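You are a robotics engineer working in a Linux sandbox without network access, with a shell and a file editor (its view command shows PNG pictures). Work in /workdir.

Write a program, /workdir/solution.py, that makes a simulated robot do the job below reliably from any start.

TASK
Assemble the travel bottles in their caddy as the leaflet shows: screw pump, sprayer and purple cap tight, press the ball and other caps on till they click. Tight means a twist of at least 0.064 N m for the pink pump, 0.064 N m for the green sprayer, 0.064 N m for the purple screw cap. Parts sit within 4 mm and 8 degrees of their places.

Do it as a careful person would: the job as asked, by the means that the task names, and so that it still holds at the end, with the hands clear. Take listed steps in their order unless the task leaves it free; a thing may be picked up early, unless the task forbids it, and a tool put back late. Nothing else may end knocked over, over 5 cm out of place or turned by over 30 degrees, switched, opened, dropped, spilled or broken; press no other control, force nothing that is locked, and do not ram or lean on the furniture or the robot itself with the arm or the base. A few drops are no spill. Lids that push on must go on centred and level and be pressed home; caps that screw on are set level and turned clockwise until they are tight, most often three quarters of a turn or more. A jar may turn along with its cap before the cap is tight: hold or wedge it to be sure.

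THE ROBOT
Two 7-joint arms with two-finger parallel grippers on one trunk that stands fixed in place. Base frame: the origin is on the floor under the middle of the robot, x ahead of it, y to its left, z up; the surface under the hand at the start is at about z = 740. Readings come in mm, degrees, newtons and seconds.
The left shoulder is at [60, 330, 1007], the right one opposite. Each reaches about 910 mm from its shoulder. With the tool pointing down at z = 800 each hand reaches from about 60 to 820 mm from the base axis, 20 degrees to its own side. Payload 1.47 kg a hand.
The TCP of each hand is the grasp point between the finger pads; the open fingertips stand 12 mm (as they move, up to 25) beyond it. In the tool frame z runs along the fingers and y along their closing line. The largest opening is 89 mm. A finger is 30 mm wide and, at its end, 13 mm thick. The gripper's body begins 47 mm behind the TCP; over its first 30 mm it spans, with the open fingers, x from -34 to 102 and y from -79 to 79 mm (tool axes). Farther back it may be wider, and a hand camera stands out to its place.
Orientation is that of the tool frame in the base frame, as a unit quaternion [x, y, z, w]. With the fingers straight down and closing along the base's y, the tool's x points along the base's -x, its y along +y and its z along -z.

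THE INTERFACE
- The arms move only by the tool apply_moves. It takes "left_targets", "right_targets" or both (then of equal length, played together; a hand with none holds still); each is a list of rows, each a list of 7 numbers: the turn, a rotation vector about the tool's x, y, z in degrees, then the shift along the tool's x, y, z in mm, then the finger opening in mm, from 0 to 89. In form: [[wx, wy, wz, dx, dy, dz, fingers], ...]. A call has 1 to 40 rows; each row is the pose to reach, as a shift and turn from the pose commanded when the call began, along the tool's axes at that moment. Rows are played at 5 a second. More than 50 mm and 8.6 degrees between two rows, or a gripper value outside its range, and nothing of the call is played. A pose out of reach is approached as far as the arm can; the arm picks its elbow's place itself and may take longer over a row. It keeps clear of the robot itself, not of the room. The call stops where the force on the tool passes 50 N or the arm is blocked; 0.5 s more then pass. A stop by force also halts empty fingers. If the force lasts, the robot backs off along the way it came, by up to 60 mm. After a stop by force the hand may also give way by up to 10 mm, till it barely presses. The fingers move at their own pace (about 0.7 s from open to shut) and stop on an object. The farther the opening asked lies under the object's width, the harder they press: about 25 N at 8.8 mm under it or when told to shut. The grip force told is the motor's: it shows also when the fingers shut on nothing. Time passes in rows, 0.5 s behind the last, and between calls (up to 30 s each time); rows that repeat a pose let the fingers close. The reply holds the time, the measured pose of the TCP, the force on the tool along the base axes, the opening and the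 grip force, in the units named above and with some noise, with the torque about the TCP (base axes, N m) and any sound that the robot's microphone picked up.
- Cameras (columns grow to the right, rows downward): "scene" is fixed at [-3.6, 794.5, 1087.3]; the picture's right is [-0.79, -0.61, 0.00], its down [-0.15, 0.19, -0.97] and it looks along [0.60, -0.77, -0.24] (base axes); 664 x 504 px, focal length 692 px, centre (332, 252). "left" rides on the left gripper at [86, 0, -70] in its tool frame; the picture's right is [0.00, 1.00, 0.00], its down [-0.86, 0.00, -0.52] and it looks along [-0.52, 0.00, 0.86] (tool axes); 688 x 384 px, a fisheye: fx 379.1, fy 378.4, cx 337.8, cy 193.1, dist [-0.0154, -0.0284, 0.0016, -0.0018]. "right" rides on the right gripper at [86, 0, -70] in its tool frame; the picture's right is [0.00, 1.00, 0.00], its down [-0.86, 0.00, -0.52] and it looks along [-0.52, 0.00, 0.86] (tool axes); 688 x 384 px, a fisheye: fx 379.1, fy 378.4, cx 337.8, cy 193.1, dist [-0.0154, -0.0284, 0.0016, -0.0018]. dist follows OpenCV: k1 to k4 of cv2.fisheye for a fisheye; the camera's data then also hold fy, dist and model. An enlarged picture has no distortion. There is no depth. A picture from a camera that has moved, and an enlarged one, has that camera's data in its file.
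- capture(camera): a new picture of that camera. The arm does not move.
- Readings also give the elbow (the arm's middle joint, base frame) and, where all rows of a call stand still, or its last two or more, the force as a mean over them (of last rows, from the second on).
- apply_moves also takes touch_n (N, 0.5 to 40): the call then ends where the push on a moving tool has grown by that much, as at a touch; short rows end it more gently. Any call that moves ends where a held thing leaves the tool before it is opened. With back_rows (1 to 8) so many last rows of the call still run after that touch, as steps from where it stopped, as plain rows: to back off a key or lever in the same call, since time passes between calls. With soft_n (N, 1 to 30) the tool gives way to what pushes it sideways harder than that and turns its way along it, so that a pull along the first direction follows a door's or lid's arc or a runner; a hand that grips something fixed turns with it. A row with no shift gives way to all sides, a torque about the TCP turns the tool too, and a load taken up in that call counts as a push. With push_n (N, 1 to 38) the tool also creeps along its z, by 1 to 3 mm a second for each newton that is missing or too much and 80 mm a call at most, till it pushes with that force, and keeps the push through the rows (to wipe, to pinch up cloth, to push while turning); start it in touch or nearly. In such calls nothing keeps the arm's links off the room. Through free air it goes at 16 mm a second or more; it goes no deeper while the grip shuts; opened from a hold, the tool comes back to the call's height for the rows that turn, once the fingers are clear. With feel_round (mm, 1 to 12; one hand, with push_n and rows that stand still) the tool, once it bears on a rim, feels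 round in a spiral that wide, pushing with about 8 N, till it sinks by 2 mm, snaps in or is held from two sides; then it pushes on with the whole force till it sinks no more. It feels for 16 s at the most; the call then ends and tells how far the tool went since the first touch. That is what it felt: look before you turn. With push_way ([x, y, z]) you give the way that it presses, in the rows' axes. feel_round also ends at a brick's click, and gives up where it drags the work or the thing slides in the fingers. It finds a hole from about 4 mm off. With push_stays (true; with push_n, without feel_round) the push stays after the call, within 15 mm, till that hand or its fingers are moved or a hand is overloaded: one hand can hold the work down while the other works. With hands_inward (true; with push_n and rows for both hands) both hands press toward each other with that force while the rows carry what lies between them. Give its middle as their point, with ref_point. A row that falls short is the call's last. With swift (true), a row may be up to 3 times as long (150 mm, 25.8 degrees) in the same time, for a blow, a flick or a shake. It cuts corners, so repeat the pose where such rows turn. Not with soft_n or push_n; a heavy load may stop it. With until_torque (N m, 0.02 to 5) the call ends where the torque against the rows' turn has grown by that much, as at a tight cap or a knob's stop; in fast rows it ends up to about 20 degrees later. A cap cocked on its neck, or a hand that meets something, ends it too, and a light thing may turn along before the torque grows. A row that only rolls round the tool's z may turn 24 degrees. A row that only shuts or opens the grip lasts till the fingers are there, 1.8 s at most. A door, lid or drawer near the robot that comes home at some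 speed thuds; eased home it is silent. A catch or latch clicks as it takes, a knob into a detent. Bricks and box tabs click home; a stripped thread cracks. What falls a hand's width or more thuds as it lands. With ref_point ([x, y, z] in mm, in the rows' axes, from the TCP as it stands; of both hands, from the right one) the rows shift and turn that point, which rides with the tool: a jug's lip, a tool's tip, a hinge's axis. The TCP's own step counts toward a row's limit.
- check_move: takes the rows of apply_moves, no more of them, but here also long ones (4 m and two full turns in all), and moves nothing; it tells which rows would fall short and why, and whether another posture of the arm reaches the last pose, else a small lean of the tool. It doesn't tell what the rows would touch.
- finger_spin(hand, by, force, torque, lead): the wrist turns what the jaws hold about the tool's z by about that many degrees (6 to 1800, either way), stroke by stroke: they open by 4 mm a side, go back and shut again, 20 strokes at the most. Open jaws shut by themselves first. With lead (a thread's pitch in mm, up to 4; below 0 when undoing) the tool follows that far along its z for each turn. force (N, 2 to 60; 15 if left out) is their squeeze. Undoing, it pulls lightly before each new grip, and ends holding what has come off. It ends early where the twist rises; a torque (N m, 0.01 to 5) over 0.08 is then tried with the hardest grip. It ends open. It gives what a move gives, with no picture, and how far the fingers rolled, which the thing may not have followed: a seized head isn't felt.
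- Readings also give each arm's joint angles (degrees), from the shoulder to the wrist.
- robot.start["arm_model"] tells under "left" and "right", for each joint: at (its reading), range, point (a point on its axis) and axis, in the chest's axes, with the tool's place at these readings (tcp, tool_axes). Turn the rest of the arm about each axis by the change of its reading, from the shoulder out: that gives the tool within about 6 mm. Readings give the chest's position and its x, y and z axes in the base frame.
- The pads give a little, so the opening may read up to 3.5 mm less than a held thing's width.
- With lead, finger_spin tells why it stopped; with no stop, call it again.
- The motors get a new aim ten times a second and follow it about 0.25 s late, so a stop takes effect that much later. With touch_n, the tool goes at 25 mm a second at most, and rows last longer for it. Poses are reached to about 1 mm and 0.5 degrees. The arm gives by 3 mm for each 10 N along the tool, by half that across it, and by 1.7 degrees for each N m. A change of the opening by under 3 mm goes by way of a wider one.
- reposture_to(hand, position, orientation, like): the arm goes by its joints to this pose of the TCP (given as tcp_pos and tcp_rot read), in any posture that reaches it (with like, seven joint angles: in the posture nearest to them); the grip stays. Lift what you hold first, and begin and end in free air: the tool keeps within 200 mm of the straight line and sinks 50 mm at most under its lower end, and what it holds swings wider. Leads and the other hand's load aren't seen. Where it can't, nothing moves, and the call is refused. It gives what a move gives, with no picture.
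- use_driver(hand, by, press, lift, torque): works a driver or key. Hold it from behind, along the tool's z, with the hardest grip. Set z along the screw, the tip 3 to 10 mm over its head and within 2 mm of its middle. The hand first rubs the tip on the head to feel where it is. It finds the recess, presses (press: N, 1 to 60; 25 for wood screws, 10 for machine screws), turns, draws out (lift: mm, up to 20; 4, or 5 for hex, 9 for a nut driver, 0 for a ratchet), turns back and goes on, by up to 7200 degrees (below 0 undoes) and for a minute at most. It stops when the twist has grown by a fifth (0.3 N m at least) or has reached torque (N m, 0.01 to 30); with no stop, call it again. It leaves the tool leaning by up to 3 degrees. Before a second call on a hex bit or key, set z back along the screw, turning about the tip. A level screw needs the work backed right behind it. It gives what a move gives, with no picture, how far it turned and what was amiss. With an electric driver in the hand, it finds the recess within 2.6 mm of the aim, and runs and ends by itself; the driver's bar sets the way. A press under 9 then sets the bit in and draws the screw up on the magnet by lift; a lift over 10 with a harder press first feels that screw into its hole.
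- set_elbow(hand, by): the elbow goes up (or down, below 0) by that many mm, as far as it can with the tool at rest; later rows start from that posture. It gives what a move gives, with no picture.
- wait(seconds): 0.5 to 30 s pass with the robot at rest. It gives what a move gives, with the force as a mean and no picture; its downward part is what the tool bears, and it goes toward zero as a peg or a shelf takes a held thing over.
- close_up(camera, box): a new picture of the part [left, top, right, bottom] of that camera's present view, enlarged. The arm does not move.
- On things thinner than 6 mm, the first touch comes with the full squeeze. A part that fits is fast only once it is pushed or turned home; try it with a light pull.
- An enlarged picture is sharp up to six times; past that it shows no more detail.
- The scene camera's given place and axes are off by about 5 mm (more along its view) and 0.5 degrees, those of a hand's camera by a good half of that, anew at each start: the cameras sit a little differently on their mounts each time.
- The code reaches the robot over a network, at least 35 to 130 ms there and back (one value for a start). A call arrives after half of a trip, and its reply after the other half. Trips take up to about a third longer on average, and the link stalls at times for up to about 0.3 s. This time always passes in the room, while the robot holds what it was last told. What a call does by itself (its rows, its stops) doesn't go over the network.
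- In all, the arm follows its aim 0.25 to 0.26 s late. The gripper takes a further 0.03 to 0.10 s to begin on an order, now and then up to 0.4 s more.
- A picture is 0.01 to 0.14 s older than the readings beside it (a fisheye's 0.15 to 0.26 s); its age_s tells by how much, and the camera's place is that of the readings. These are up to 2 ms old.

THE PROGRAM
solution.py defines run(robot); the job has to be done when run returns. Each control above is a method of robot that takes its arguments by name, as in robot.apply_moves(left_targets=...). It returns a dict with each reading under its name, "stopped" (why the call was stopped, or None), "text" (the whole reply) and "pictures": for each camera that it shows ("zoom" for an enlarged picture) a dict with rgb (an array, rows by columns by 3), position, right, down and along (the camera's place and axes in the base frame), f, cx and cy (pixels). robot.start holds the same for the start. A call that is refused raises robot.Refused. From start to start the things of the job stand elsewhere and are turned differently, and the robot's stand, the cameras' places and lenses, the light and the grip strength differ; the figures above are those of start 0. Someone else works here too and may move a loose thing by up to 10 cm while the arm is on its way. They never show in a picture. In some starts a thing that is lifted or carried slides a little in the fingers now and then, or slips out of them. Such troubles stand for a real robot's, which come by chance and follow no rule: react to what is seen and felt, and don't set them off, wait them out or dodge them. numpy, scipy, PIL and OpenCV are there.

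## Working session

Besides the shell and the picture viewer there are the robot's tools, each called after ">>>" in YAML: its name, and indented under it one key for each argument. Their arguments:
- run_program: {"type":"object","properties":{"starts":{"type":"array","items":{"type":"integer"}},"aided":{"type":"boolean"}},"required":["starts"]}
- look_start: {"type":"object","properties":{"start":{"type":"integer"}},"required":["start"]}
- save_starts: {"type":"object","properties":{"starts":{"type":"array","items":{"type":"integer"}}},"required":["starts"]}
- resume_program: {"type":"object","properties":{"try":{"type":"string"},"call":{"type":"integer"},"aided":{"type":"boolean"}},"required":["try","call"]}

Start 0 reads:
time: 0.0
left_tcp_pos: [394.4, 242.0, 1071.6]
left_tcp_rot: [0.0, 1.0, 0.0, 0.001]
left_contact_force: [-0.5, 0.7, -0.5]
left_ft_torque: [-0.04, 0.0, 0.0]
left_width: 88.4
left_gripper_force: 0.2
left_joint angles: [82.4, -44.2, -45.6, 122.6, -30.0, 91.3, -134.6]
left_elbow: [74.5, 512.2, 1240.8]
right_tcp_pos: [448.9, -111.9, 1054.5]
right_tcp_rot: [0.0, 1.0, 0.0, 0.0]
right_contact_force: [0.3, -0.1, 0.1]
right_ft_torque: [0.0, 0.0, 0.01]
right_width: 88.6
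right_gripper_force: 0.0
right_joint angles: [34.6, -6.6, -5.0, 109.7, -0.6, 76.8, -150.2]
right_elbow: [80.4, -322.5, 1302.9]
chest position: [0.0, -0.1, 1007.0]
chest axes: [[1.0, 0.0, 0.0], [0.0, 1.0, 0.0], [0.0, 0.0, 1.0]]
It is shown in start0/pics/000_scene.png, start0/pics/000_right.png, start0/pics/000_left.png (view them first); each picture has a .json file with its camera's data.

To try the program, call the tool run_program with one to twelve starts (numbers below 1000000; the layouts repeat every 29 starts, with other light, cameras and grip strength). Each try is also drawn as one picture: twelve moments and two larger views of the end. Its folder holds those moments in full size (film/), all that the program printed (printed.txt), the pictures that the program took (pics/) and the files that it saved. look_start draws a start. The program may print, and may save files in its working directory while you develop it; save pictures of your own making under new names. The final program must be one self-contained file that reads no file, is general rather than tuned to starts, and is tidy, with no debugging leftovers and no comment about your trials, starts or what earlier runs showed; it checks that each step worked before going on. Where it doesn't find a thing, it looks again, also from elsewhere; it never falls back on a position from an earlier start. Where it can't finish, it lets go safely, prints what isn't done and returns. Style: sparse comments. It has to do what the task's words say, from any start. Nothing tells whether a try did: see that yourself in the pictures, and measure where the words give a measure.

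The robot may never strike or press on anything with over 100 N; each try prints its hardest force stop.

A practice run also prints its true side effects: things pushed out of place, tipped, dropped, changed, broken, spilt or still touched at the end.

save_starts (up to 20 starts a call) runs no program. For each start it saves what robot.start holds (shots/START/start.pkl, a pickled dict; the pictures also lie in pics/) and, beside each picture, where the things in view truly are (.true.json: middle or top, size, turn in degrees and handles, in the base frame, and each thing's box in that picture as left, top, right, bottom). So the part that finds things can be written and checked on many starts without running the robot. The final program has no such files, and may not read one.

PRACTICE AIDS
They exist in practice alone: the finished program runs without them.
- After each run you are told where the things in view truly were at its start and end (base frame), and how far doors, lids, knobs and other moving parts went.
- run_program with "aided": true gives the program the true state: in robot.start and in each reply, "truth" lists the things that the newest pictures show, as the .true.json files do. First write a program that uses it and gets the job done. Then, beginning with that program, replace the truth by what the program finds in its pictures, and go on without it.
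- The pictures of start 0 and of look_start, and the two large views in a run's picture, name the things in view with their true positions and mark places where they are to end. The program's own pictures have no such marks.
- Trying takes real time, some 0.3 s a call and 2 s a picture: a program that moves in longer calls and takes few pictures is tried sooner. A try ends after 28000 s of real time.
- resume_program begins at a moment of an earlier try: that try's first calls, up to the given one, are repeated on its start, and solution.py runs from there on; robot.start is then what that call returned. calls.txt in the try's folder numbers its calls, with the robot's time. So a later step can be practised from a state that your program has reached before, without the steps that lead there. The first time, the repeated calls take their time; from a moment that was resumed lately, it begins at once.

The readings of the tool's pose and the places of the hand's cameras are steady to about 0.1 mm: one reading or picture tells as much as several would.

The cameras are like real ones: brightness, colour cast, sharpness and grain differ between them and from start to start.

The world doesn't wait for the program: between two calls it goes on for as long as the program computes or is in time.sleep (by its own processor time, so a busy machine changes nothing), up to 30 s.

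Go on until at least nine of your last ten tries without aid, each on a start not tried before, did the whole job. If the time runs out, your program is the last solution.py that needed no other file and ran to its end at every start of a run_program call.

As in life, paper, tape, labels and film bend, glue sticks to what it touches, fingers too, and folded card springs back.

```bash
cd /workdir; ls -laR . | head -60; cat start0/pics/*.json; nproc; free -g; python3 -c "import cv2, numpy, scipy; print(cv2.__version__, numpy.__version__, scipy.__version__)"; pip list 2>/dev/null
```

```text
.:
total 16
drwxr-xr-x  4 agent agent 4096 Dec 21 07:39 .
drwxr-xr-x 22 root  root  4096 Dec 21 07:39 ..
drwxr-xr-x  2 agent agent 4096 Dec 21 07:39 pics
drwxr-xr-x  3 agent agent 4096 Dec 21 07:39 start0

./pics:
total 8
drwxr-xr-x 2 agent agent 4096 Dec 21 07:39 .
drwxr-xr-x 4 agent agent 4096 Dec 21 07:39 ..

./start0:
total 12
drwxr-xr-x 3 agent agent 4096 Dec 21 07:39 .
drwxr-xr-x 4 agent agent 4096 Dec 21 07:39 ..
drwxr-xr-x 2 agent agent 4096 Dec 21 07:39 pics

./start0/pics:
total 1152
drwxr-xr-x 2 agent agent   4096 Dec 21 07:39 .
drwxr-xr-x 3 agent agent   4096 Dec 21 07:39 ..
-rw-r--r-- 1 agent agent    267 Jan  1  1970 000_left.json
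-rw-r--r-- 1 agent agent 353820 Jan  1  1970 000_left.png
-rw-r--r-- 1 agent agent    267 Jan  1  1970 000_right.json
-rw-r--r-- 1 agent agent 338161 Jan  1  1970 000_right.png
-rw-r--r-- 1 agent agent    193 Jan  1  1970 000_scene.json
-rw-r--r-- 1 agent agent 459795 Jan  1  1970 000_scene.png
{"position": [308.1, 242.2, 1140.8], "right": [-0.0006, 1.0, 0.0009], "down": [0.8542, 0.0001, 0.52], "along": [0.52, 0.0011, -0.8542], "f": 379.1, "cx": 337.8, "cy": 193.1, "fy": 378.4, "dist": [-0.0154, -0.0284, 0.0016, -0.0018], "model": "fisheye", "age_s": 0.171}{"position": [362.5, -112.3, 1123.7], "right": [0.0, 1.0, 0.001], "down": [0.8552, -0.0005, 0.5184], "along": [0.5184, 0.0009, -0.8552], "f": 379.1, "cx": 337.8, "cy": 193.1, "fy": 378.4, "dist": [-0.0154, -0.0284, 0.0016, -0.0018], "model": "fisheye", "age_s": 0.23}{"position": [-3.6, 794.5, 1087.3], "right": [-0.789, -0.6144, 0.0], "down": [-0.1474, 0.1893, -0.9708], "along": [0.5965, -0.7659, -0.24], "f": 692.4, "cx": 332.0, "cy": 252.0, "age_s": 0.032}2
               total        used        free      shared  buff/cache   available
Mem:               3           0           3           0           0           3
Swap:              0           0           0
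4.12.0 2.3.5 1.16.1
```

View /workdir/start0/pics/000_scene.png

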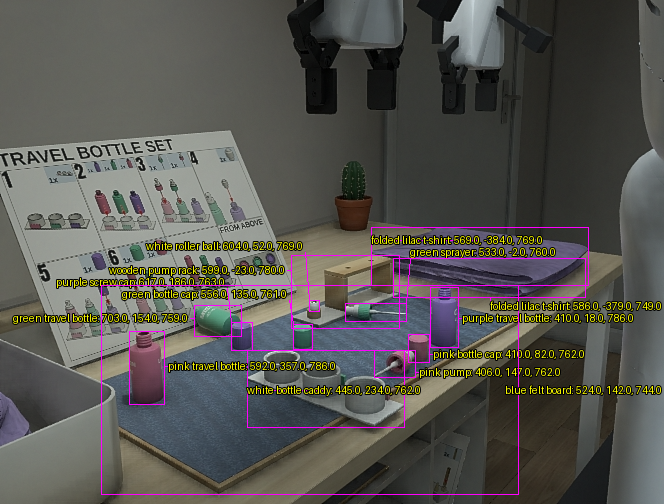

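View /workdir/start0/pics/000_right.png

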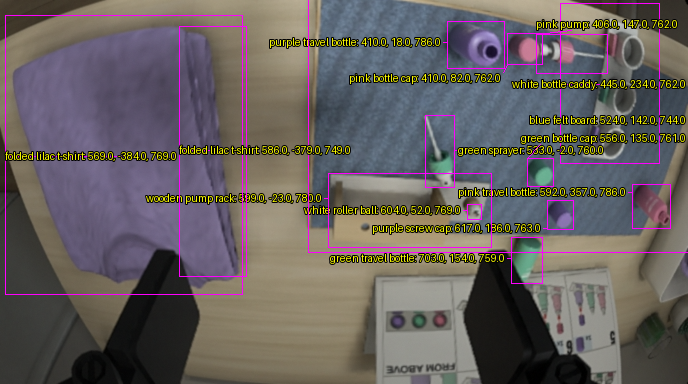

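View /workdir/start0/pics/000_left.png

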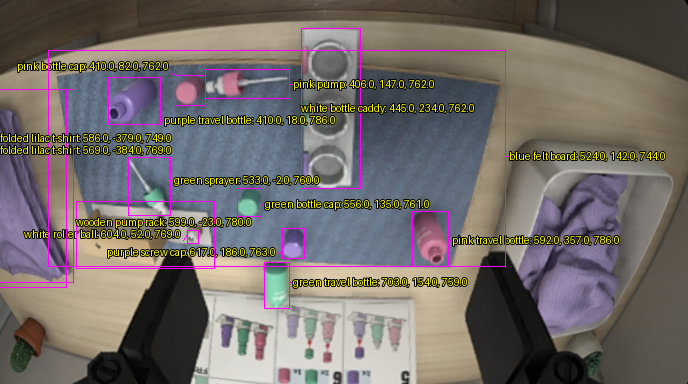

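>>> save_starts:
  starts: [0,1,2,3,4,5,6,7,8,9,10,11,12,13,14,15,16,17,18,19]

```text
shots/0: start.pkl, pics/000_scene.true.json, pics/000_right.true.json, pics/000_left.true.json
shots/1: start.pkl, pics/000_scene.true.json, pics/000_right.true.json, pics/000_left.true.json
shots/2: start.pkl, pics/000_scene.true.json, pics/000_right.true.json, pics/000_left.true.json
shots/3: start.pkl, pics/000_scene.true.json, pics/000_right.true.json, pics/000_left.true.json
shots/4: start.pkl, pics/000_scene.true.json, pics/000_right.true.json, pics/000_left.true.json
shots/5: start.pkl, pics/000_scene.true.json, pics/000_right.true.json, pics/000_left.true.json
shots/6: start.pkl, pics/000_scene.true.json, pics/000_right.true.json, pics/000_left.true.json
shots/7: start.pkl, pics/000_scene.true.json, pics/000_right.true.json, pics/000_left.true.json
shots/8: start.pkl, pics/000_scene.true.json, pics/000_right.true.json, pics/000_left.true.json
shots/9: start.pkl, pics/000_scene.true.json, pics/000_right.true.json, pics/000_left.true.json
shots/10: start.pkl, pics/000_scene.true.json, pics/000_right.true.json, pics/000_left.true.json
shots/11: start.pkl, pics/000_scene.true.json, pics/000_right.true.json, pics/000_left.true.json
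shots/12: start.pkl, pics/000_scene.true.json, pics/000_right.true.json, pics/000_left.true.json
shots/13: start.pkl, pics/000_scene.true.json, pics/000_right.true.json, pics/000_left.true.json
shots/14: start.pkl, pics/000_scene.true.json, pics/000_right.true.json, pics/000_left.true.json
shots/15: start.pkl, pics/000_scene.true.json, pics/000_right.true.json, pics/000_left.true.json
shots/16: start.pkl, pics/000_scene.true.json, pics/000_right.true.json, pics/000_left.true.json
shots/17: start.pkl, pics/000_scene.true.json, pics/000_right.true.json, pics/000_left.true.json
shots/18: start.pkl, pics/000_scene.true.json, pics/000_right.true.json, pics/000_left.true.json
shots/19: start.pkl, pics/000_scene.true.json, pics/000_right.true.json, pics/000_left.true.json
```

>>> look_start:
  start: 1

```text
time: 0.0
left_tcp_pos: [407.0, 219.9, 1085.2]
left_tcp_rot: [0.0, 1.0, 0.0, 0.0]
left_contact_force: [0.3, 0.0, -0.8]
left_ft_torque: [0.0, 0.0, -0.03]
left_width: 88.8
left_gripper_force: 0.0
left_joint angles: [36.7, -23.0, -15.2, 119.2, -5.9, 83.1, -156.6]
left_elbow: [13.1, 382.0, 1296.2]
right_tcp_pos: [475.0, -132.4, 1052.1]
right_tcp_rot: [0.0, 1.0, 0.0, 0.0]
right_contact_force: [0.7, -0.6, -0.1]
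right_ft_torque: [-0.02, -0.04, 0.0]
right_width: 89.1
right_gripper_force: 0.1
right_joint angles: [22.3, -3.9, 3.1, 107.3, 0.2, 76.6, -154.7]
right_elbow: [88.2, -315.5, 1303.5]
chest position: [-0.0, -0.0, 1007.1]
chest axes: [[1.0, 0.0, 0.0], [0.0, 1.0, 0.0], [0.0, 0.0, 1.0]]
pictures: runs/002_start1/pics/000_scene.png, runs/002_start1/pics/000_right.png, runs/002_start1/pics/000_left.png
```

>>> save_starts:
  starts: [20,21,22,23,24,25,26,27,28]

```text
shots/20: start.pkl, pics/000_scene.true.json, pics/000_right.true.json, pics/000_left.true.json
shots/21: start.pkl, pics/000_scene.true.json, pics/000_right.true.json, pics/000_left.true.json
shots/22: start.pkl, pics/000_scene.true.json, pics/000_right.true.json, pics/000_left.true.json
shots/23: start.pkl, pics/000_scene.true.json, pics/000_right.true.json, pics/000_left.true.json
shots/24: start.pkl, pics/000_scene.true.json, pics/000_right.true.json, pics/000_left.true.json
shots/25: start.pkl, pics/000_scene.true.json, pics/000_right.true.json, pics/000_left.true.json
shots/26: start.pkl, pics/000_scene.true.json, pics/000_right.true.json, pics/000_left.true.json
shots/27: start.pkl, pics/000_scene.true.json, pics/000_right.true.json, pics/000_left.true.json
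shots/28: start.pkl, pics/000_scene.true.json, pics/000_right.true.json, pics/000_left.true.json
```

```bash
cd /workdir; ls -R shots/0 runs; cat shots/0/pics/000_scene.true.json; python3 -c "
import pickle
d=pickle.load(open('shots/0/start.pkl','rb'))
for k,v in d.items():
    if k=='pictures':
        for c,p in v.items(): print(c,{a:(b if a!='rgb' else b.shape) for a,b in p.items()})
    else: print(k,v)
"
```

```text
runs:
002_start1

runs/002_start1:
pics

runs/002_start1/pics:
000_left.json
000_left.png
000_right.json
000_right.png
000_scene.json
000_scene.png

shots/0:
pics
start.pkl

shots/0/pics:
000_left.json
000_left.png
000_left.true.json
000_right.json
000_right.png
000_right.true.json
000_scene.json
000_scene.png
000_scene.true.json
{"time_s": 0.0, "things": [{"name": "white bottle caddy", "centre": [445.0, 234.0, 762.0], "size": [184.0, 56.0, 28.0], "yaw": -1.0, "tilt": 0, "foot_top_z": [748.0, 776.0], "box": [247, 350, 404, 427]}, {"name": "pink travel bottle", "centre": [592.0, 357.0, 786.0], "size": [34.0, 34.0, 76.0], "yaw": -120.0, "tilt": 0, "foot_top_z": [748.0, 824.0], "box": [129, 331, 164, 404]}, {"name": "green travel bottle", "centre": [703.0, 154.0, 759.0], "size": [34.0, 34.0, 76.0], "yaw": 91.0, "tilt": 87, "foot_top_z": [733.0, 784.0], "box": [194, 305, 241, 336]}, {"name": "purple travel bottle", "centre": [410.0, 18.0, 786.0], "size": [34.0, 34.0, 76.0], "yaw": -157.0, "tilt": 0, "foot_top_z": [748.0, 824.0], "box": [430, 287, 458, 347]}, {"name": "pink pump", "centre": [406.0, 147.0, 762.0], "size": [25.0, 25.0, 90.0], "yaw": 6.0, "tilt": 94, "foot_top_z": [743.0, 780.0], "box": [374, 350, 415, 377]}, {"name": "pink bottle cap", "centre": [410.0, 82.0, 762.0], "size": [25.0, 25.0, 28.0], "yaw": 64.0, "tilt": 0, "foot_top_z": [748.0, 776.0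], "box": [408, 334, 429, 362]}, {"name": "green sprayer", "centre": [533.0, -2.0, 760.0], "size": [25.0, 25.0, 88.0], "yaw": -67.0, "tilt": 91, "foot_top_z": [745.0, 776.0], "box": [345, 303, 406, 321]}, {"name": "green bottle cap", "centre": [556.0, 135.0, 761.0], "size": [25.0, 25.0, 26.0], "yaw": -71.0, "tilt": 0, "foot_top_z": [748.0, 774.0], "box": [293, 324, 312, 349]}, {"name": "white roller ball", "centre": [604.0, 52.0, 769.0], "size": [15.0, 15.0, 21.0], "yaw": -94.0, "tilt": 0, "foot_top_z": [759.0, 780.0], "box": [309, 300, 319, 311]}, {"name": "purple screw cap", "centre": [617.0, 186.0, 763.0], "size": [25.0, 25.0, 31.0], "yaw": -42.0, "tilt": 0, "foot_top_z": [748.0, 779.0], "box": [231, 322, 252, 350]}, {"name": "wooden pump rack", "centre": [599.0, -23.0, 780.0], "size": [191.0, 56.0, 64.0], "yaw": -94.0, "tilt": 0, "foot_top_z": [748.0, 812.0], "box": [291, 255, 399, 328]}, {"name": "blue felt board", "centre": [524.0, 142.0, 744.0], "size": [560.0, 280.0, 8.0], "yaw": -94.0, "tilt": 0, "foot_top_z": [740.0, 748.0], "box": [101, 285, 518, 494]}, {"name": "folded lilac t-shirt", "centre": [569.0, -384.0, 769.0], "size": [286.0, 372.0, 20.0], "yaw": -89.0, "tilt": 0, "foot_top_z": [760.0, 779.0], "box": [371, 227, 588, 285]}, {"name": "folded lilac t-shirt", "centre": [586.0, -379.0, 749.0], "size": [286.0, 372.0, 20.0], "yaw": -91.0, "tilt": 0, "foot_top_z": [736.0, 762.0], "box": [393, 258, 585, 297]}]}stopped None
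text time: 0.0
left_tcp_pos: [394.4, 242.0, 1071.6]
left_tcp_rot: [0.0, 1.0, 0.0, 0.001]
left_contact_force: [-0.5, 0.7, -0.5]
left_ft_torque: [-0.04, 0.0, 0.0]
left_width: 88.4
left_gripper_force: 0.2
left_joint angles: [82.4, -44.2, -45.6, 122.6, -30.0, 91.3, -134.6]
left_elbow: [74.5, 512.2, 1240.8]
right_tcp_pos: [448.9, -111.9, 1054.5]
right_tcp_rot: [0.0, 1.0, 0.0, 0.0]
right_contact_force: [0.3, -0.1, 0.1]
right_ft_torque: [0.0, 0.0, 0.01]
right_width: 88.6
right_gripper_force: 0.0
right_joint angles: [34.6, -6.6, -5.0, 109.7, -0.6, 76.8, -150.2]
right_elbow: [80.4, -322.5, 1302.9]
chest position: [0.0, -0.1, 1007.0]
chest axes: [[1.0, 0.0, 0.0], [0.0, 1.0, 0.0], [0.0, 0.0, 1.0]]
time 0.0
left_tcp_pos [394.4, 242.0, 1071.6]
left_tcp_rot [0.0, 1.0, 0.0, 0.001]
left_contact_force [-0.5, 0.7, -0.5]
left_ft_torque [-0.04, 0.0, 0.0]
left_width 88.4
left_gripper_force 0.2
left_joint angles [82.4, -44.2, -45.6, 122.6, -30.0, 91.3, -134.6]
left_elbow [74.5, 512.2, 1240.8]
right_tcp_pos [448.9, -111.9, 1054.5]
right_tcp_rot [0.0, 1.0, 0.0, 0.0]
right_contact_force [0.3, -0.1, 0.1]
right_ft_torque [0.0, 0.0, 0.01]
right_width 88.6
right_gripper_force 0.0
right_joint angles [34.6, -6.6, -5.0, 109.7, -0.6, 76.8, -150.2]
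right_elbow [80.4, -322.5, 1302.9]
chest position [0.0, -0.1, 1007.0]
chest axes [[1.0, 0.0, 0.0], [0.0, 1.0, 0.0], [0.0, 0.0, 1.0]]
scene {'position': array([  -3.6,  794.5, 1087.3]), 'right': array([-0.789 , -0.6144,  0.    ]), 'down': array([-0.1474,  0.1893, -0.9708]), 'along': array([ 0.5965, -0.7659, -0.24  ]), 'f': 692.4, 'cx': 332.0, 'cy': 252.0, 'age_s': 0.032, 'rgb': (504, 664, 3)}
right {'position': array([ 362.5, -112.3, 1123.7]), 'right': array([0.   , 1.   , 0.001]), 'down': array([ 8.552e-01, -5.000e-04,  5.184e-01]), 'along': array([ 0.5184,  0.0009, -0.8552]), 'f': 379.1, 'cx': 337.8, 'cy': 193.1, 'fy': 378.4, 'dist': array([-0.0154, -0.0284,  0.0016, -0.0018]), 'model': 'fisheye', 'age_s': 0.23, 'rgb': (384, 688, 3)}
left {'position': array([ 308.1,  242.2, 1140.8]), 'right': array([-6.e-04,  1.e+00,  9.e-04]), 'down': array([8.542e-01, 1.000e-04, 5.200e-01]), 'along': array([ 0.52  ,  0.0011, -0.8542]), 'f': 379.1, 'cx': 337.8, 'cy': 193.1, 'fy': 378.4, 'dist': array([-0.0154, -0.0284,  0.0016, -0.0018]), 'model': 'fisheye', 'age_s': 0.171, 'rgb': (384, 688, 3)}
arm_model {'left': {'at': [82.39, -44.17, -45.63, 122.6, -29.98, 91.33, -134.61], 'range': [[-175.0, 175.0], [-116.0, 118.0], [-175.0, 175.0], [-3.0, 181.0], [-175.0, 175.0], [-95.0, 178.0], [-175.0, 175.0]], 'point': [[60.0, 330.0, 0.0], [60.0, 330.0, 0.0], [33.0, 532.4, 210.1], [73.6, 511.2, 235.7], [340.6, 295.9, 311.2], [340.6, 295.9, 311.2], [394.2, 241.9, 214.2]], 'axis': [[0.0, 0.0, -1.0], [0.9912, 0.1325, 0.0], [0.0923, -0.6907, -0.7172], [0.6253, 0.6008, -0.4981], [-0.7026, 0.7112, -0.0241], [0.7114, 0.7028, 0.0016], [-0.0018, -0.0005, 1.0]], 'slides': [False, False, False, False, False, False, False], 'tcp': [394.5, 242.0, 64.4], 'tool_axes': [[-1.0, -0.0007, -0.0018], [-0.0007, 1.0,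 0.0005], [0.0018, 0.0005, -1.0]]}, 'right': {'at': [34.56, -6.55, -4.97, 109.74, -0.58, 76.78, -150.24], 'range': [[-175.0, 175.0], [-116.0, 118.0], [-175.0, 175.0], [-3.0, 181.0], [-175.0, 175.0], [-95.0, 178.0], [-175.0, 175.0]], 'point': [[60.0, -330.0, 0.0], [60.0, -330.0, 0.0], [32.5, -349.0, 291.1], [77.8, -323.2, 297.1], [383.1, -149.6, 294.2], [383.1, -149.6, 294.2], [449.1, -111.9, 197.2]], 'axis': [[0.0, 0.0, 1.0], [-0.5673, 0.8235, 0.0], [-0.094, -0.0648, 0.9935], [-0.4943, 0.8693, 0.0099], [0.8452, 0.4832, -0.2286], [-0.4963, 0.8682, 0.0], [0.0001, 0.0001, -1.0]], 'slides': [False, False, False, False, False, False, False], 'tcp': [449.1, -111.9, 47.4], 'tool_axes': [[-1.0, 0.0, -0.0001], [0.0, 1.0, 0.0001], [0.0001, 0.0001, -1.0]]}}
```

View /workdir/runs/002_start1/pics/000_scene.png

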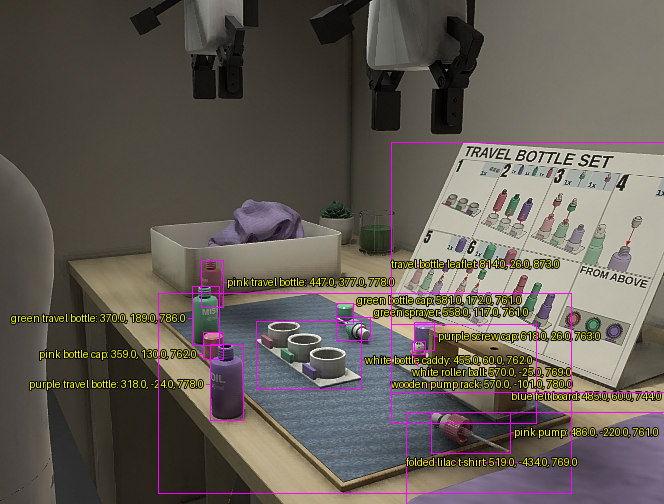

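```bash
cd /workdir; mkdir -p dev; cat > dev/mont.py <<'E'
import pickle, cv2, numpy as np, json
for cam,cols,n in (('scene',3,6),('left',2,8),('right',2,8)):
  for k in range(0,29,n):
    ims=[]
    for s in range(k,min(29,k+n)):
        d=pickle.load(open(f'shots/{s}/start.pkl','rb'))
        im=d['pictures'][cam]['rgb'][:,:,::-1].copy()
        cv2.putText(im,str(s),(5,25),0,0.9,(0,255,255),2)
        ims.append(im)
    H=max(i.shape[0] for i in ims);W=max(i.shape[1] for i in ims)
    ims=[cv2.copyMakeBorder(i,0,H-i.shape[0],0,W-i.shape[1],0) for i in ims]
    while len(ims)%cols: ims.append(np.zeros_like(ims[0]))
    cv2.imwrite(f'dev/m_{cam}_{k}.png',np.vstack([np.hstack(ims[i:i+cols]) for i in range(0,len(ims),cols)]))
E
python3 dev/mont.py; python3 - <<'E'
import json,collections
T=collections.defaultdict(dict)
for s in range(29):
    for c in ('scene','left','right'):
        for t in json.load(open(f'/workdir/shots/{s}/pics/000_{c}.true.json'))['things']:
            T[t['name']][s]=t
print({k:len(v) for k,v in T.items()})
for n in ['white bottle caddy','wooden pump rack','blue felt board']:
    print(n)
    for s,t in T[n].items(): print(s,t['centre'],t['size'],t['yaw'],t['tilt'])
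E
```

```text
{'white bottle caddy': 29, 'pink travel bottle': 29, 'green travel bottle': 29, 'purple travel bottle': 29, 'pink pump': 29, 'pink bottle cap': 29, 'green sprayer': 29, 'green bottle cap': 29, 'white roller ball': 29, 'purple screw cap': 29, 'wooden pump rack': 29, 'blue felt board': 29, 'folded lilac t-shirt': 13, 'travel bottle leaflet': 16, 'lilac t-shirt': 16, 'white washing basket': 12}
white bottle caddy
0 [445.0, 234.0, 762.0] [184.0, 56.0, 28.0] -1.0 0
1 [455.0, 60.0, 762.0] [184.0, 56.0, 28.0] -90.0 0
2 [472.0, 387.0, 762.0] [184.0, 56.0, 28.0] 17.0 0
3 [356.0, -64.0, 762.0] [184.0, 56.0, 28.0] -101.0 0
4 [508.0, 2.0, 762.0] [184.0, 56.0, 28.0] -85.0 0
5 [466.0, -82.0, 762.0] [184.0, 56.0, 28.0] -92.0 0
6 [482.0, 1.0, 762.0] [184.0, 56.0, 28.0] -115.0 0
7 [492.0, -46.0, 762.0] [184.0, 56.0, 28.0] -112.0 0
8 [548.0, 29.0, 762.0] [184.0, 56.0, 28.0] -154.0 0
9 [392.0, -62.0, 762.0] [184.0, 56.0, 28.0] -17.0 0
10 [433.0, 300.0, 762.0] [184.0, 56.0, 28.0] -64.0 0
11 [557.0, 165.0, 762.0] [184.0, 56.0, 28.0] -172.0 0
12 [401.0, 220.0, 762.0] [184.0, 56.0, 28.0] 103.0 0
13 [368.0, 38.0, 762.0] [184.0, 56.0, 28.0] -89.0 0
14 [510.0, 132.0, 762.0] [184.0, 56.0, 28.0] 177.0 0
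15 [569.0, 142.0, 762.0] [184.0, 56.0, 28.0] 75.0 0
16 [405.0, -40.0, 762.0] [184.0, 56.0, 28.0] -90.0 0
17 [614.0, 149.0, 762.0] [184.0, 56.0, 28.0] 34.0 0
18 [357.0, 14.0, 762.0] [184.0, 56.0, 28.0] -14.0 0
19 [388.0, -122.0, 762.0] [184.0, 56.0, 28.0] 104.0 0
20 [481.0, 168.0, 762.0] [184.0, 56.0, 28.0] -6.0 0
21 [397.0, -3.0, 762.0] [184.0, 56.0, 28.0] 176.0 0
22 [458.0, 79.0, 762.0] [184.0, 56.0, 28.0] -92.0 0
23 [307.0, 226.0, 762.0] [184.0, 56.0, 28.0] -18.0 0
24 [515.0, -9.0, 762.0] [184.0, 56.0, 28.0] 98.0 0
25 [656.0, 20.0, 762.0] [184.0, 56.0, 28.0] 175.0 0
26 [513.0, 257.0, 762.0] [184.0, 56.0, 28.0] -171.0 0
27 [344.0, 134.0, 762.0] [184.0, 56.0, 28.0] -18.0 0
28 [489.0, 80.0, 762.0] [184.0, 56.0, 28.0] -51.0 0
wooden pump rack
0 [599.0, -23.0, 780.0] [191.0, 56.0, 64.0] -94.0 0
1 [570.0, -101.0, 780.0] [191.0, 56.0, 64.0] -90.0 0
2 [473.0, -34.0, 780.0] [191.0, 56.0, 64.0] -91.0 0
3 [570.0, -150.0, 780.0] [191.0, 56.0, 64.0] -90.0 0
4 [595.0, -92.0, 780.0] [191.0, 56.0, 64.0] -92.0 0
5 [576.0, -247.0, 780.0] [191.0, 56.0, 64.0] -92.0 0
6 [681.0, -134.0, 780.0] [191.0, 56.0, 64.0] -90.0 0
7 [620.0, -200.0, 780.0] [191.0, 56.0, 64.0] -90.0 0
8 [641.0, -162.0, 780.0] [191.0, 56.0, 64.0] -93.0 0
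9 [570.0, -150.0, 780.0] [191.0, 56.0, 64.0] -90.0 0
10 [470.0, -101.0, 780.0] [191.0, 56.0, 64.0] -90.0 0
11 [595.0, -11.0, 780.0] [191.0, 56.0, 64.0] -91.0 0
12 [616.0, -96.0, 780.0] [191.0, 56.0, 64.0] -90.0 0
13 [460.0, -148.0, 780.0] [191.0, 56.0, 64.0] -95.0 0
14 [520.0, -51.0, 780.0] [191.0, 56.0, 64.0] -90.0 0
15 [538.0, -241.0, 780.0] [191.0, 56.0, 64.0] -93.0 0
16 [520.0, -201.0, 780.0] [191.0, 56.0, 64.0] -90.0 0
17 [620.0, -101.0, 780.0] [191.0, 56.0, 64.0] -90.0 0
18 [520.0, -100.0, 780.0] [191.0, 56.0, 64.0] -90.0 0
19 [526.0, -209.0, 780.0] [191.0, 56.0, 64.0] -89.0 0
20 [620.0, -51.0, 780.0] [191.0, 56.0, 64.0] -90.0 0
21 [570.0, -250.0, 780.0] [191.0, 56.0, 64.0] -90.0 0
22 [566.0, -86.0, 780.0] [191.0, 56.0, 64.0] -92.0 0
23 [486.0, -51.0, 780.0] [191.0, 56.0, 64.0] -88.0 0
24 [670.0, -250.0, 780.0] [191.0, 56.0, 64.0] -90.0 0
25 [680.0, -198.0, 780.0] [191.0, 56.0, 64.0] -90.0 0
26 [626.0, -58.0, 780.0] [191.0, 56.0, 64.0] -92.0 0
27 [473.0, -94.0, 780.0] [191.0, 56.0, 64.0] -93.0 0
28 [670.0, -100.0, 780.0] [191.0, 56.0, 64.0] -90.0 0
blue felt board
0 [524.0, 142.0, 744.0] [560.0, 280.0, 8.0] -94.0 0
1 [485.0, 60.0, 744.0] [560.0, 280.0, 8.0] -90.0 0
2 [391.0, 128.0, 744.0] [560.0, 280.0, 8.0] -91.0 0
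3 [485.0, 10.0, 744.0] [560.0, 280.0, 8.0] -90.0 0
4 [515.0, 71.0, 744.0] [560.0, 280.0, 8.0] -92.0 0
5 [496.0, -84.0, 744.0] [560.0, 280.0, 8.0] -92.0 0
6 [597.0, 27.0, 744.0] [560.0, 280.0, 8.0] -90.0 0
7 [535.0, -40.0, 744.0] [560.0, 280.0, 8.0] -90.0 0
8 [564.0, 2.0, 744.0] [560.0, 280.0, 8.0] -93.0 0
9 [485.0, 10.0, 744.0] [560.0, 280.0, 8.0] -90.0 0
10 [385.0, 60.0, 744.0] [560.0, 280.0, 8.0] -90.0 0
11 [513.0, 151.0, 744.0] [560.0, 280.0, 8.0] -91.0 0
12 [531.0, 64.0, 744.0] [560.0, 280.0, 8.0] -90.0 0
13 [390.0, 20.0, 744.0] [560.0, 280.0, 8.0] -95.0 0
14 [435.0, 110.0, 744.0] [560.0, 280.0, 8.0] -90.0 0
15 [460.0, -77.0, 744.0] [560.0, 280.0, 8.0] -93.0 0
16 [435.0, -40.0, 744.0] [560.0, 280.0, 8.0] -90.0 0
17 [535.0, 60.0, 744.0] [560.0, 280.0, 8.0] -90.0 0
18 [435.0, 60.0, 744.0] [560.0, 280.0, 8.0] -90.0 0
19 [437.0, -50.0, 744.0] [560.0, 280.0, 8.0] -89.0 0
20 [535.0, 110.0, 744.0] [560.0, 280.0, 8.0] -90.0 0
21 [485.0, -90.0, 744.0] [560.0, 280.0, 8.0] -90.0 0
22 [488.0, 78.0, 744.0] [560.0, 280.0, 8.0] -92.0 0
23 [394.0, 106.0, 744.0] [560.0, 280.0, 8.0] -88.0 0
24 [585.0, -90.0, 744.0] [560.0, 280.0, 8.0] -90.0 0
25 [595.0, -37.0, 744.0] [560.0, 280.0, 8.0] -90.0 0
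26 [546.0, 105.0, 744.0] [560.0, 280.0, 8.0] -92.0 0
27 [396.0, 71.0, 744.0] [560.0, 280.0, 8.0] -93.0 0
28 [585.0, 60.0, 744.0] [560.0, 280.0, 8.0] -90.0 0
```

View /workdir/dev/m_scene_0.png

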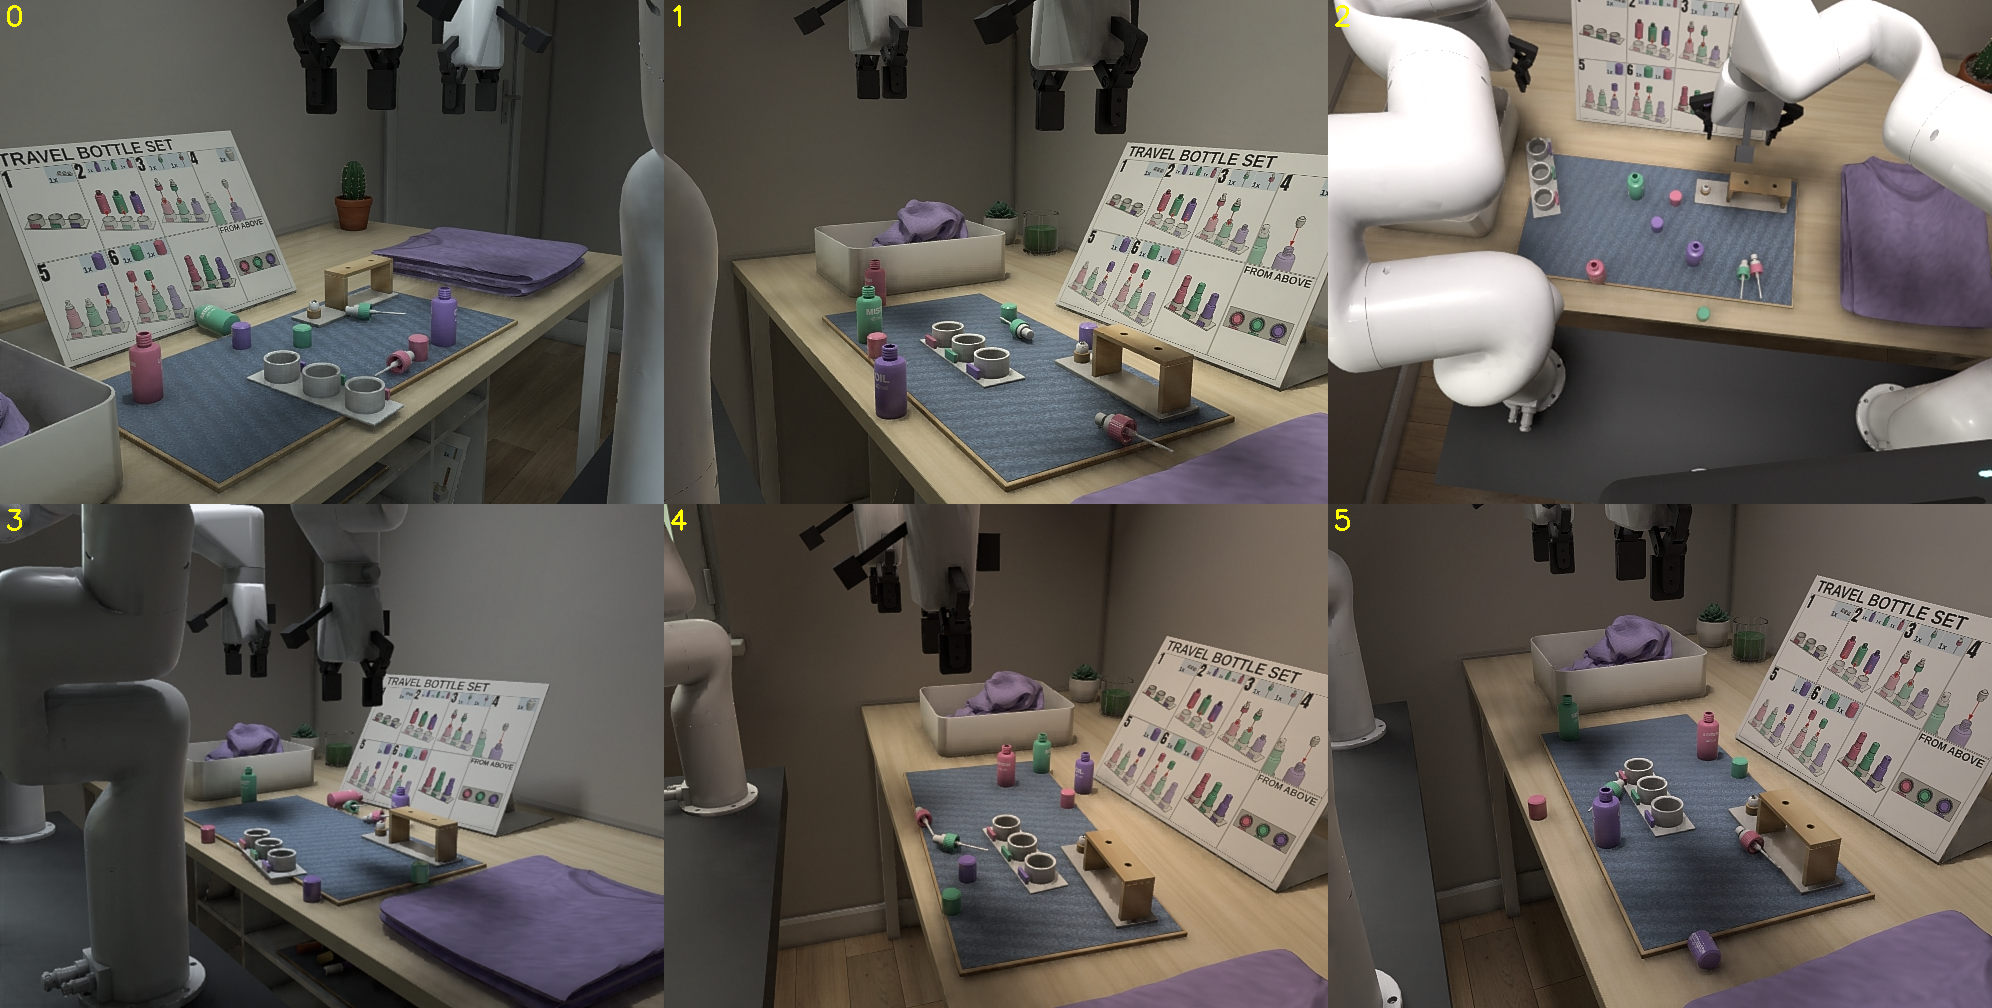

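```bash
cd /workdir; python3 - <<'E'
import json,collections
T=collections.defaultdict(dict)
for s in range(29):
    for c in ('scene','left','right'):
        for t in json.load(open(f'/workdir/shots/{s}/pics/000_{c}.true.json'))['things']:
            T[t['name']][s]=t
N=['pink travel bottle','green travel bottle','purple travel bottle','pink pump','green sprayer','white roller ball','purple screw cap','pink bottle cap','green bottle cap']
print(N)
for s in range(29):
    print(s,' | '.join('%d,%d,%d%s'%(*T[n][s]['centre'],(' t%d y%d'%(T[n][s]['tilt'],T[n][s]['yaw']) if T[n][s]['tilt'] else '')) for n in N))
for n in N+['travel bottle leaflet','white washing basket']: print(n,set(tuple(t['size']) for t in T[n].values()), set(k for t in T[n].values() for k in t))
for s,t in T['travel bottle leaflet'].items(): print(s,t['centre'],t['yaw'],t['tilt'],t['foot_top_z'], T['blue felt board'][s]['centre'])
for s,t in T['white washing basket'].items(): print(s,t['centre'],t['yaw'],t['tilt'],t['foot_top_z'], T['blue felt board'][s]['centre'])
E
```

```text
['pink travel bottle', 'green travel bottle', 'purple travel bottle', 'pink pump', 'green sprayer', 'white roller ball', 'purple screw cap', 'pink bottle cap', 'green bottle cap']
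0 592,357,786 | 703,154,759 t87 y91 | 410,18,786 | 406,147,762 t94 y6 | 533,-2,760 t91 y-67 | 604,52,769 | 617,186,763 | 410,82,762 | 556,135,761
1 447,377,778 | 370,189,786 | 318,-24,778 | 486,-220,761 t90 y-170 | 558,117,761 t90 y-2 | 570,-25,769 | 618,26,763 | 359,130,762 | 581,172,761
2 266,236,786 | 456,184,786 | 324,53,786 | 298,-74,761 t93 y102 | 287,-46,766 t106 y-140 | 475,42,769 | 384,133,763 | 448,101,762 | 214,24,753
3 667,166,757 t90 y88 | 518,315,778 | 662,-16,778 | 627,-15,765 t105 y71 | 645,101,758 t106 y-11 | 570,-75,769 | 331,-228,755 | 325,97,754 | 488,-269,761
4 562,248,786 | 647,289,786 | 695,196,778 | 388,119,761 t90 y-175 | 425,38,761 t90 y-129 | 597,-17,769 | 418,-32,763 | 637,135,762 | 381,-94,761
5 599,13,786 | 412,165,786 | 376,-158,786 | 537,-257,761 t90 y-176 | 402,-69,761 t90 y131 | 578,-172,769 | 405,-381,752 t90 y177 | 310,-52,754 | 617,-61,761
6 780,13,757 t90 y-91 | 566,222,786 | 632,338,780 t34 y157 | 646,-236,769 t118 y6 | 493,-122,766 t106 y-172 | 681,-58,769 | 604,-46,763 | 506,-244,762 | 699,64,761
7 401,208,786 | 672,154,786 | 561,220,786 | 708,77,757 t105 y-178 | 756,-229,758 t106 y7 | 620,-125,769 | 709,-259,755 | 361,-88,753 t90 y-98 | 479,-224,761
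8 529,197,786 | 464,223,786 | 666,219,786 | 504,-143,761 t90 y52 | 435,-199,766 t106 y87 | 645,-86,769 | 370,-312,755 | 379,-46,754 | 660,137,761
9 530,250,786 | 538,164,786 | 317,58,778 | 682,91,771 t127 y168 | 442,-197,761 t90 y-110 | 570,-75,769 | 496,-157,763 | 607,34,762 | 525,100,761
10 247,213,786 | 247,6,786 | 555,18,778 | 530,225,757 t105 y-43 | 530,-104,761 t90 y82 | 470,-25,769 | 260,-205,763 | 382,-155,762 | 218,-130,753 t90 y-94
11 393,285,786 | 714,136,778 | 411,148,786 | 535,-37,760 t86 y136 | 395,-42,761 t90 y-79 | 596,64,769 | 387,93,763 | 412,216,762 | 491,-97,761
12 631,166,786 | 542,229,786 | 577,334,786 | 394,-108,762 t108 y-92 | 797,-184,758 t106 y-119 | 616,-21,769 | 395,17,763 | 418,-65,762 | 687,164,753
13 274,-121,786 | 445,284,786 | 298,133,786 | 438,27,762 t94 y3 | 348,-230,766 t106 y15 | 467,-73,769 | 280,44,763 | 333,-154,762 | 486,23,761
14 471,323,786 | 566,296,786 | 312,447,757 t90 y3 | 344,140,765 t105 y-106 | 327,10,766 t106 y177 | 520,25,769 | 353,-94,763 | 264,-83,754 | 357,198,761
15 356,-64,786 | 349,97,786 | 482,160,786 | 309,-280,765 t105 y-121 | 517,-413,758 t106 y119 | 541,-165,769 | 502,-19,763 | 620,-295,752 t90 y-90 | 479,-281,761
16 327,238,786 | 517,-53,786 | 526,200,786 | 337,-266,761 t90 y-62 | 609,-99,758 t106 y-137 | 520,-125,769 | 330,-148,763 | 444,-200,762 | 594,-272,753
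17 563,257,786 | 412,-2,786 | 534,316,786 | 579,39,761 t90 y-168 | 397,-192,753 t90 y-109 | 620,-25,769 | 497,-122,763 | 422,-112,762 | 406,131,761
18 620,166,757 t90 y-91 | 489,228,786 | 438,165,786 | 574,-10,754 t94 y81 | 637,-198,758 t106 y17 | 520,-25,769 | 411,-132,763 | 610,45,754 | 514,65,761
19 331,46,786 | 303,137,786 | 506,149,786 | 596,-257,754 t96 y26 | 550,46,761 t90 y167 | 524,-133,769 | 253,-95,755 | 429,-325,762 | 567,-77,761
20 568,258,786 | 429,419,778 | 371,249,778 | 454,-18,761 t90 y-81 | 728,239,754 t94 y150 | 620,25,769 | 574,90,763 | 408,-3,762 | 524,-91,761
21 381,-97,786 | 457,123,786 | 612,50,786 | 460,-366,761 t90 y-152 | 633,-174,758 t106 y57 | 570,-175,769 | 597,-98,763 | 374,-237,762 | 318,-289,753
22 632,252,786 | 376,94,786 | 365,325,786 | 666,187,754 t94 y-165 | 528,58,761 t90 y38 | 569,-10,769 | 358,-148,763 | 350,5,762 | 491,217,761
23 501,273,786 | 588,98,757 t90 y97 | 493,160,786 | 430,141,761 t90 y32 | 309,51,761 t90 y-132 | 483,24,769 | 368,-98,763 | 297,-75,762 | 433,83,761
24 700,-20,786 | 659,105,786 | 627,20,786 | 756,-140,752 t87 y86 | 458,-237,766 t106 y-115 | 670,-175,769 | 430,-79,755 | 549,-300,762 | 598,-365,761
25 473,237,786 | 582,174,786 | 639,242,786 | 591,95,762 t94 y-174 | 637,-227,767 t90 y95 | 680,-122,769 | 761,-61,752 t90 y85 | 496,-305,762 | 424,-261,753
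26 453,171,786 | 640,164,786 | 447,-42,786 | 549,-19,761 t90 y165 | 540,-141,761 t90 y21 | 629,18,769 | 379,-42,753 t90 y82 | 546,-91,762 | 579,99,761
27 507,151,786 | 456,314,786 | 419,245,786 | 390,-93,761 t90 y-125 | 524,-230,758 t106 y83 | 476,-19,769 | 304,-16,763 | 268,52,762 | 561,110,753 t90 y-95
28 543,219,786 | 578,368,778 | 559,283,786 | 710,148,761 t90 y-47 | 654,103,761 t90 y75 | 670,-25,769 | 425,-39,752 t90 y87 | 530,-57,762 | 681,-253,753 t90 y174
pink travel bottle {(34.0, 34.0, 76.0)} {'size', 'name', 'yaw', 'box', 'foot_top_z', 'centre', 'tilt'}
green travel bottle {(34.0, 34.0, 76.0)} {'size', 'name', 'yaw', 'box', 'foot_top_z', 'centre', 'tilt'}
purple travel bottle {(34.0, 34.0, 76.0)} {'size', 'name', 'yaw', 'box', 'foot_top_z', 'centre', 'tilt'}
pink pump {(25.0, 25.0, 90.0)} {'size', 'name', 'yaw', 'box', 'foot_top_z', 'centre', 'tilt'}
green sprayer {(25.0, 25.0, 88.0)} {'size', 'name', 'yaw', 'box', 'foot_top_z', 'centre', 'tilt'}
white roller ball {(15.0, 15.0, 21.0)} {'size', 'name', 'yaw', 'box', 'foot_top_z', 'centre', 'tilt'}
purple screw cap {(25.0, 25.0, 31.0)} {'size', 'name', 'yaw', 'box', 'foot_top_z', 'centre', 'tilt'}
pink bottle cap {(25.0, 25.0, 28.0)} {'size', 'name', 'yaw', 'box', 'foot_top_z', 'centre', 'tilt'}
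green bottle cap {(25.0, 25.0, 26.0)} {'size', 'name', 'yaw', 'box', 'foot_top_z', 'centre', 'tilt'}
travel bottle leaflet {(420.0, 193.0, 265.0)} {'size', 'name', 'yaw', 'box', 'foot_top_z', 'centre', 'tilt'}
white washing basket {(310.0, 250.0, 90.0)} {'size', 'name', 'yaw', 'box', 'foot_top_z', 'centre', 'tilt'}
1 [814.0, 26.0, 873.0] -86.0 0 [740.0, 1005.0] [485.0, 60.0, 744.0]
2 [716.0, 130.0, 873.0] -91.0 0 [740.0, 1005.0] [391.0, 128.0, 744.0]
3 [824.0, 53.0, 873.0] -83.0 0 [740.0, 1005.0] [485.0, 10.0, 744.0]
7 [849.0, 70.0, 873.0] -89.0 0 [740.0, 1005.0] [535.0, -40.0, 744.0]
9 [786.0, 84.0, 873.0] -85.0 0 [740.0, 1005.0] [485.0, 10.0, 744.0]
10 [697.0, 89.0, 873.0] -87.0 0 [740.0, 1005.0] [385.0, 60.0, 744.0]
13 [722.0, 86.0, 873.0] -104.0 0 [740.0, 1005.0] [390.0, 20.0, 744.0]
14 [774.0, 181.0, 873.0] -101.0 0 [740.0, 1005.0] [435.0, 110.0, 744.0]
16 [769.0, 29.0, 873.0] -97.0 0 [740.0, 1005.0] [435.0, -40.0, 744.0]
18 [751.0, -18.0, 873.0] -92.0 0 [740.0, 1005.0] [435.0, 60.0, 744.0]
19 [742.0, -58.0, 873.0] -93.0 0 [740.0, 1005.0] [437.0, -50.0, 744.0]
20 [864.0, 36.0, 873.0] -94.0 0 [740.0, 1005.0] [535.0, 110.0, 744.0]
22 [808.0, 109.0, 873.0] -96.0 0 [740.0, 1005.0] [488.0, 78.0, 744.0]
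23 [724.0, 91.0, 873.0] -92.0 0 [740.0, 1005.0] [394.0, 106.0, 744.0]
26 [842.0, 162.0, 873.0] -97.0 0 [740.0, 1005.0] [546.0, 105.0, 744.0]
27 [721.0, -19.0, 873.0] -85.0 0 [740.0, 1005.0] [396.0, 71.0, 744.0]
2 [475.0, 590.0, 785.0] -180.0 0 [740.0, 830.0] [391.0, 128.0, 744.0]
7 [625.0, 440.0, 785.0] -180.0 0 [740.0, 830.0] [535.0, -40.0, 744.0]
8 [625.0, 440.0, 785.0] -180.0 0 [740.0, 830.0] [564.0, 2.0, 744.0]
10 [475.0, 540.0, 785.0] 180.0 0 [740.0, 830.0] [385.0, 60.0, 744.0]
13 [475.0, 490.0, 785.0] -180.0 0 [740.0, 830.0] [390.0, 20.0, 744.0]
14 [525.0, 590.0, 785.0] 180.0 0 [740.0, 830.0] [435.0, 110.0, 744.0]
18 [525.0, 540.0, 785.0] -180.0 0 [740.0, 830.0] [435.0, 60.0, 744.0]
19 [525.0, 440.0, 785.0] -180.0 0 [740.0, 830.0] [437.0, -50.0, 744.0]
20 [625.0, 590.0, 785.0] 180.0 0 [740.0, 830.0] [535.0, 110.0, 744.0]
22 [575.0, 540.0, 785.0] -180.0 0 [740.0, 830.0] [488.0, 78.0, 744.0]
24 [675.0, 390.0, 785.0] -180.0 0 [740.0, 830.0] [585.0, -90.0, 744.0]
26 [625.0, 590.0, 785.0] 180.0 0 [740.0, 830.0] [546.0, 105.0, 744.0]
```

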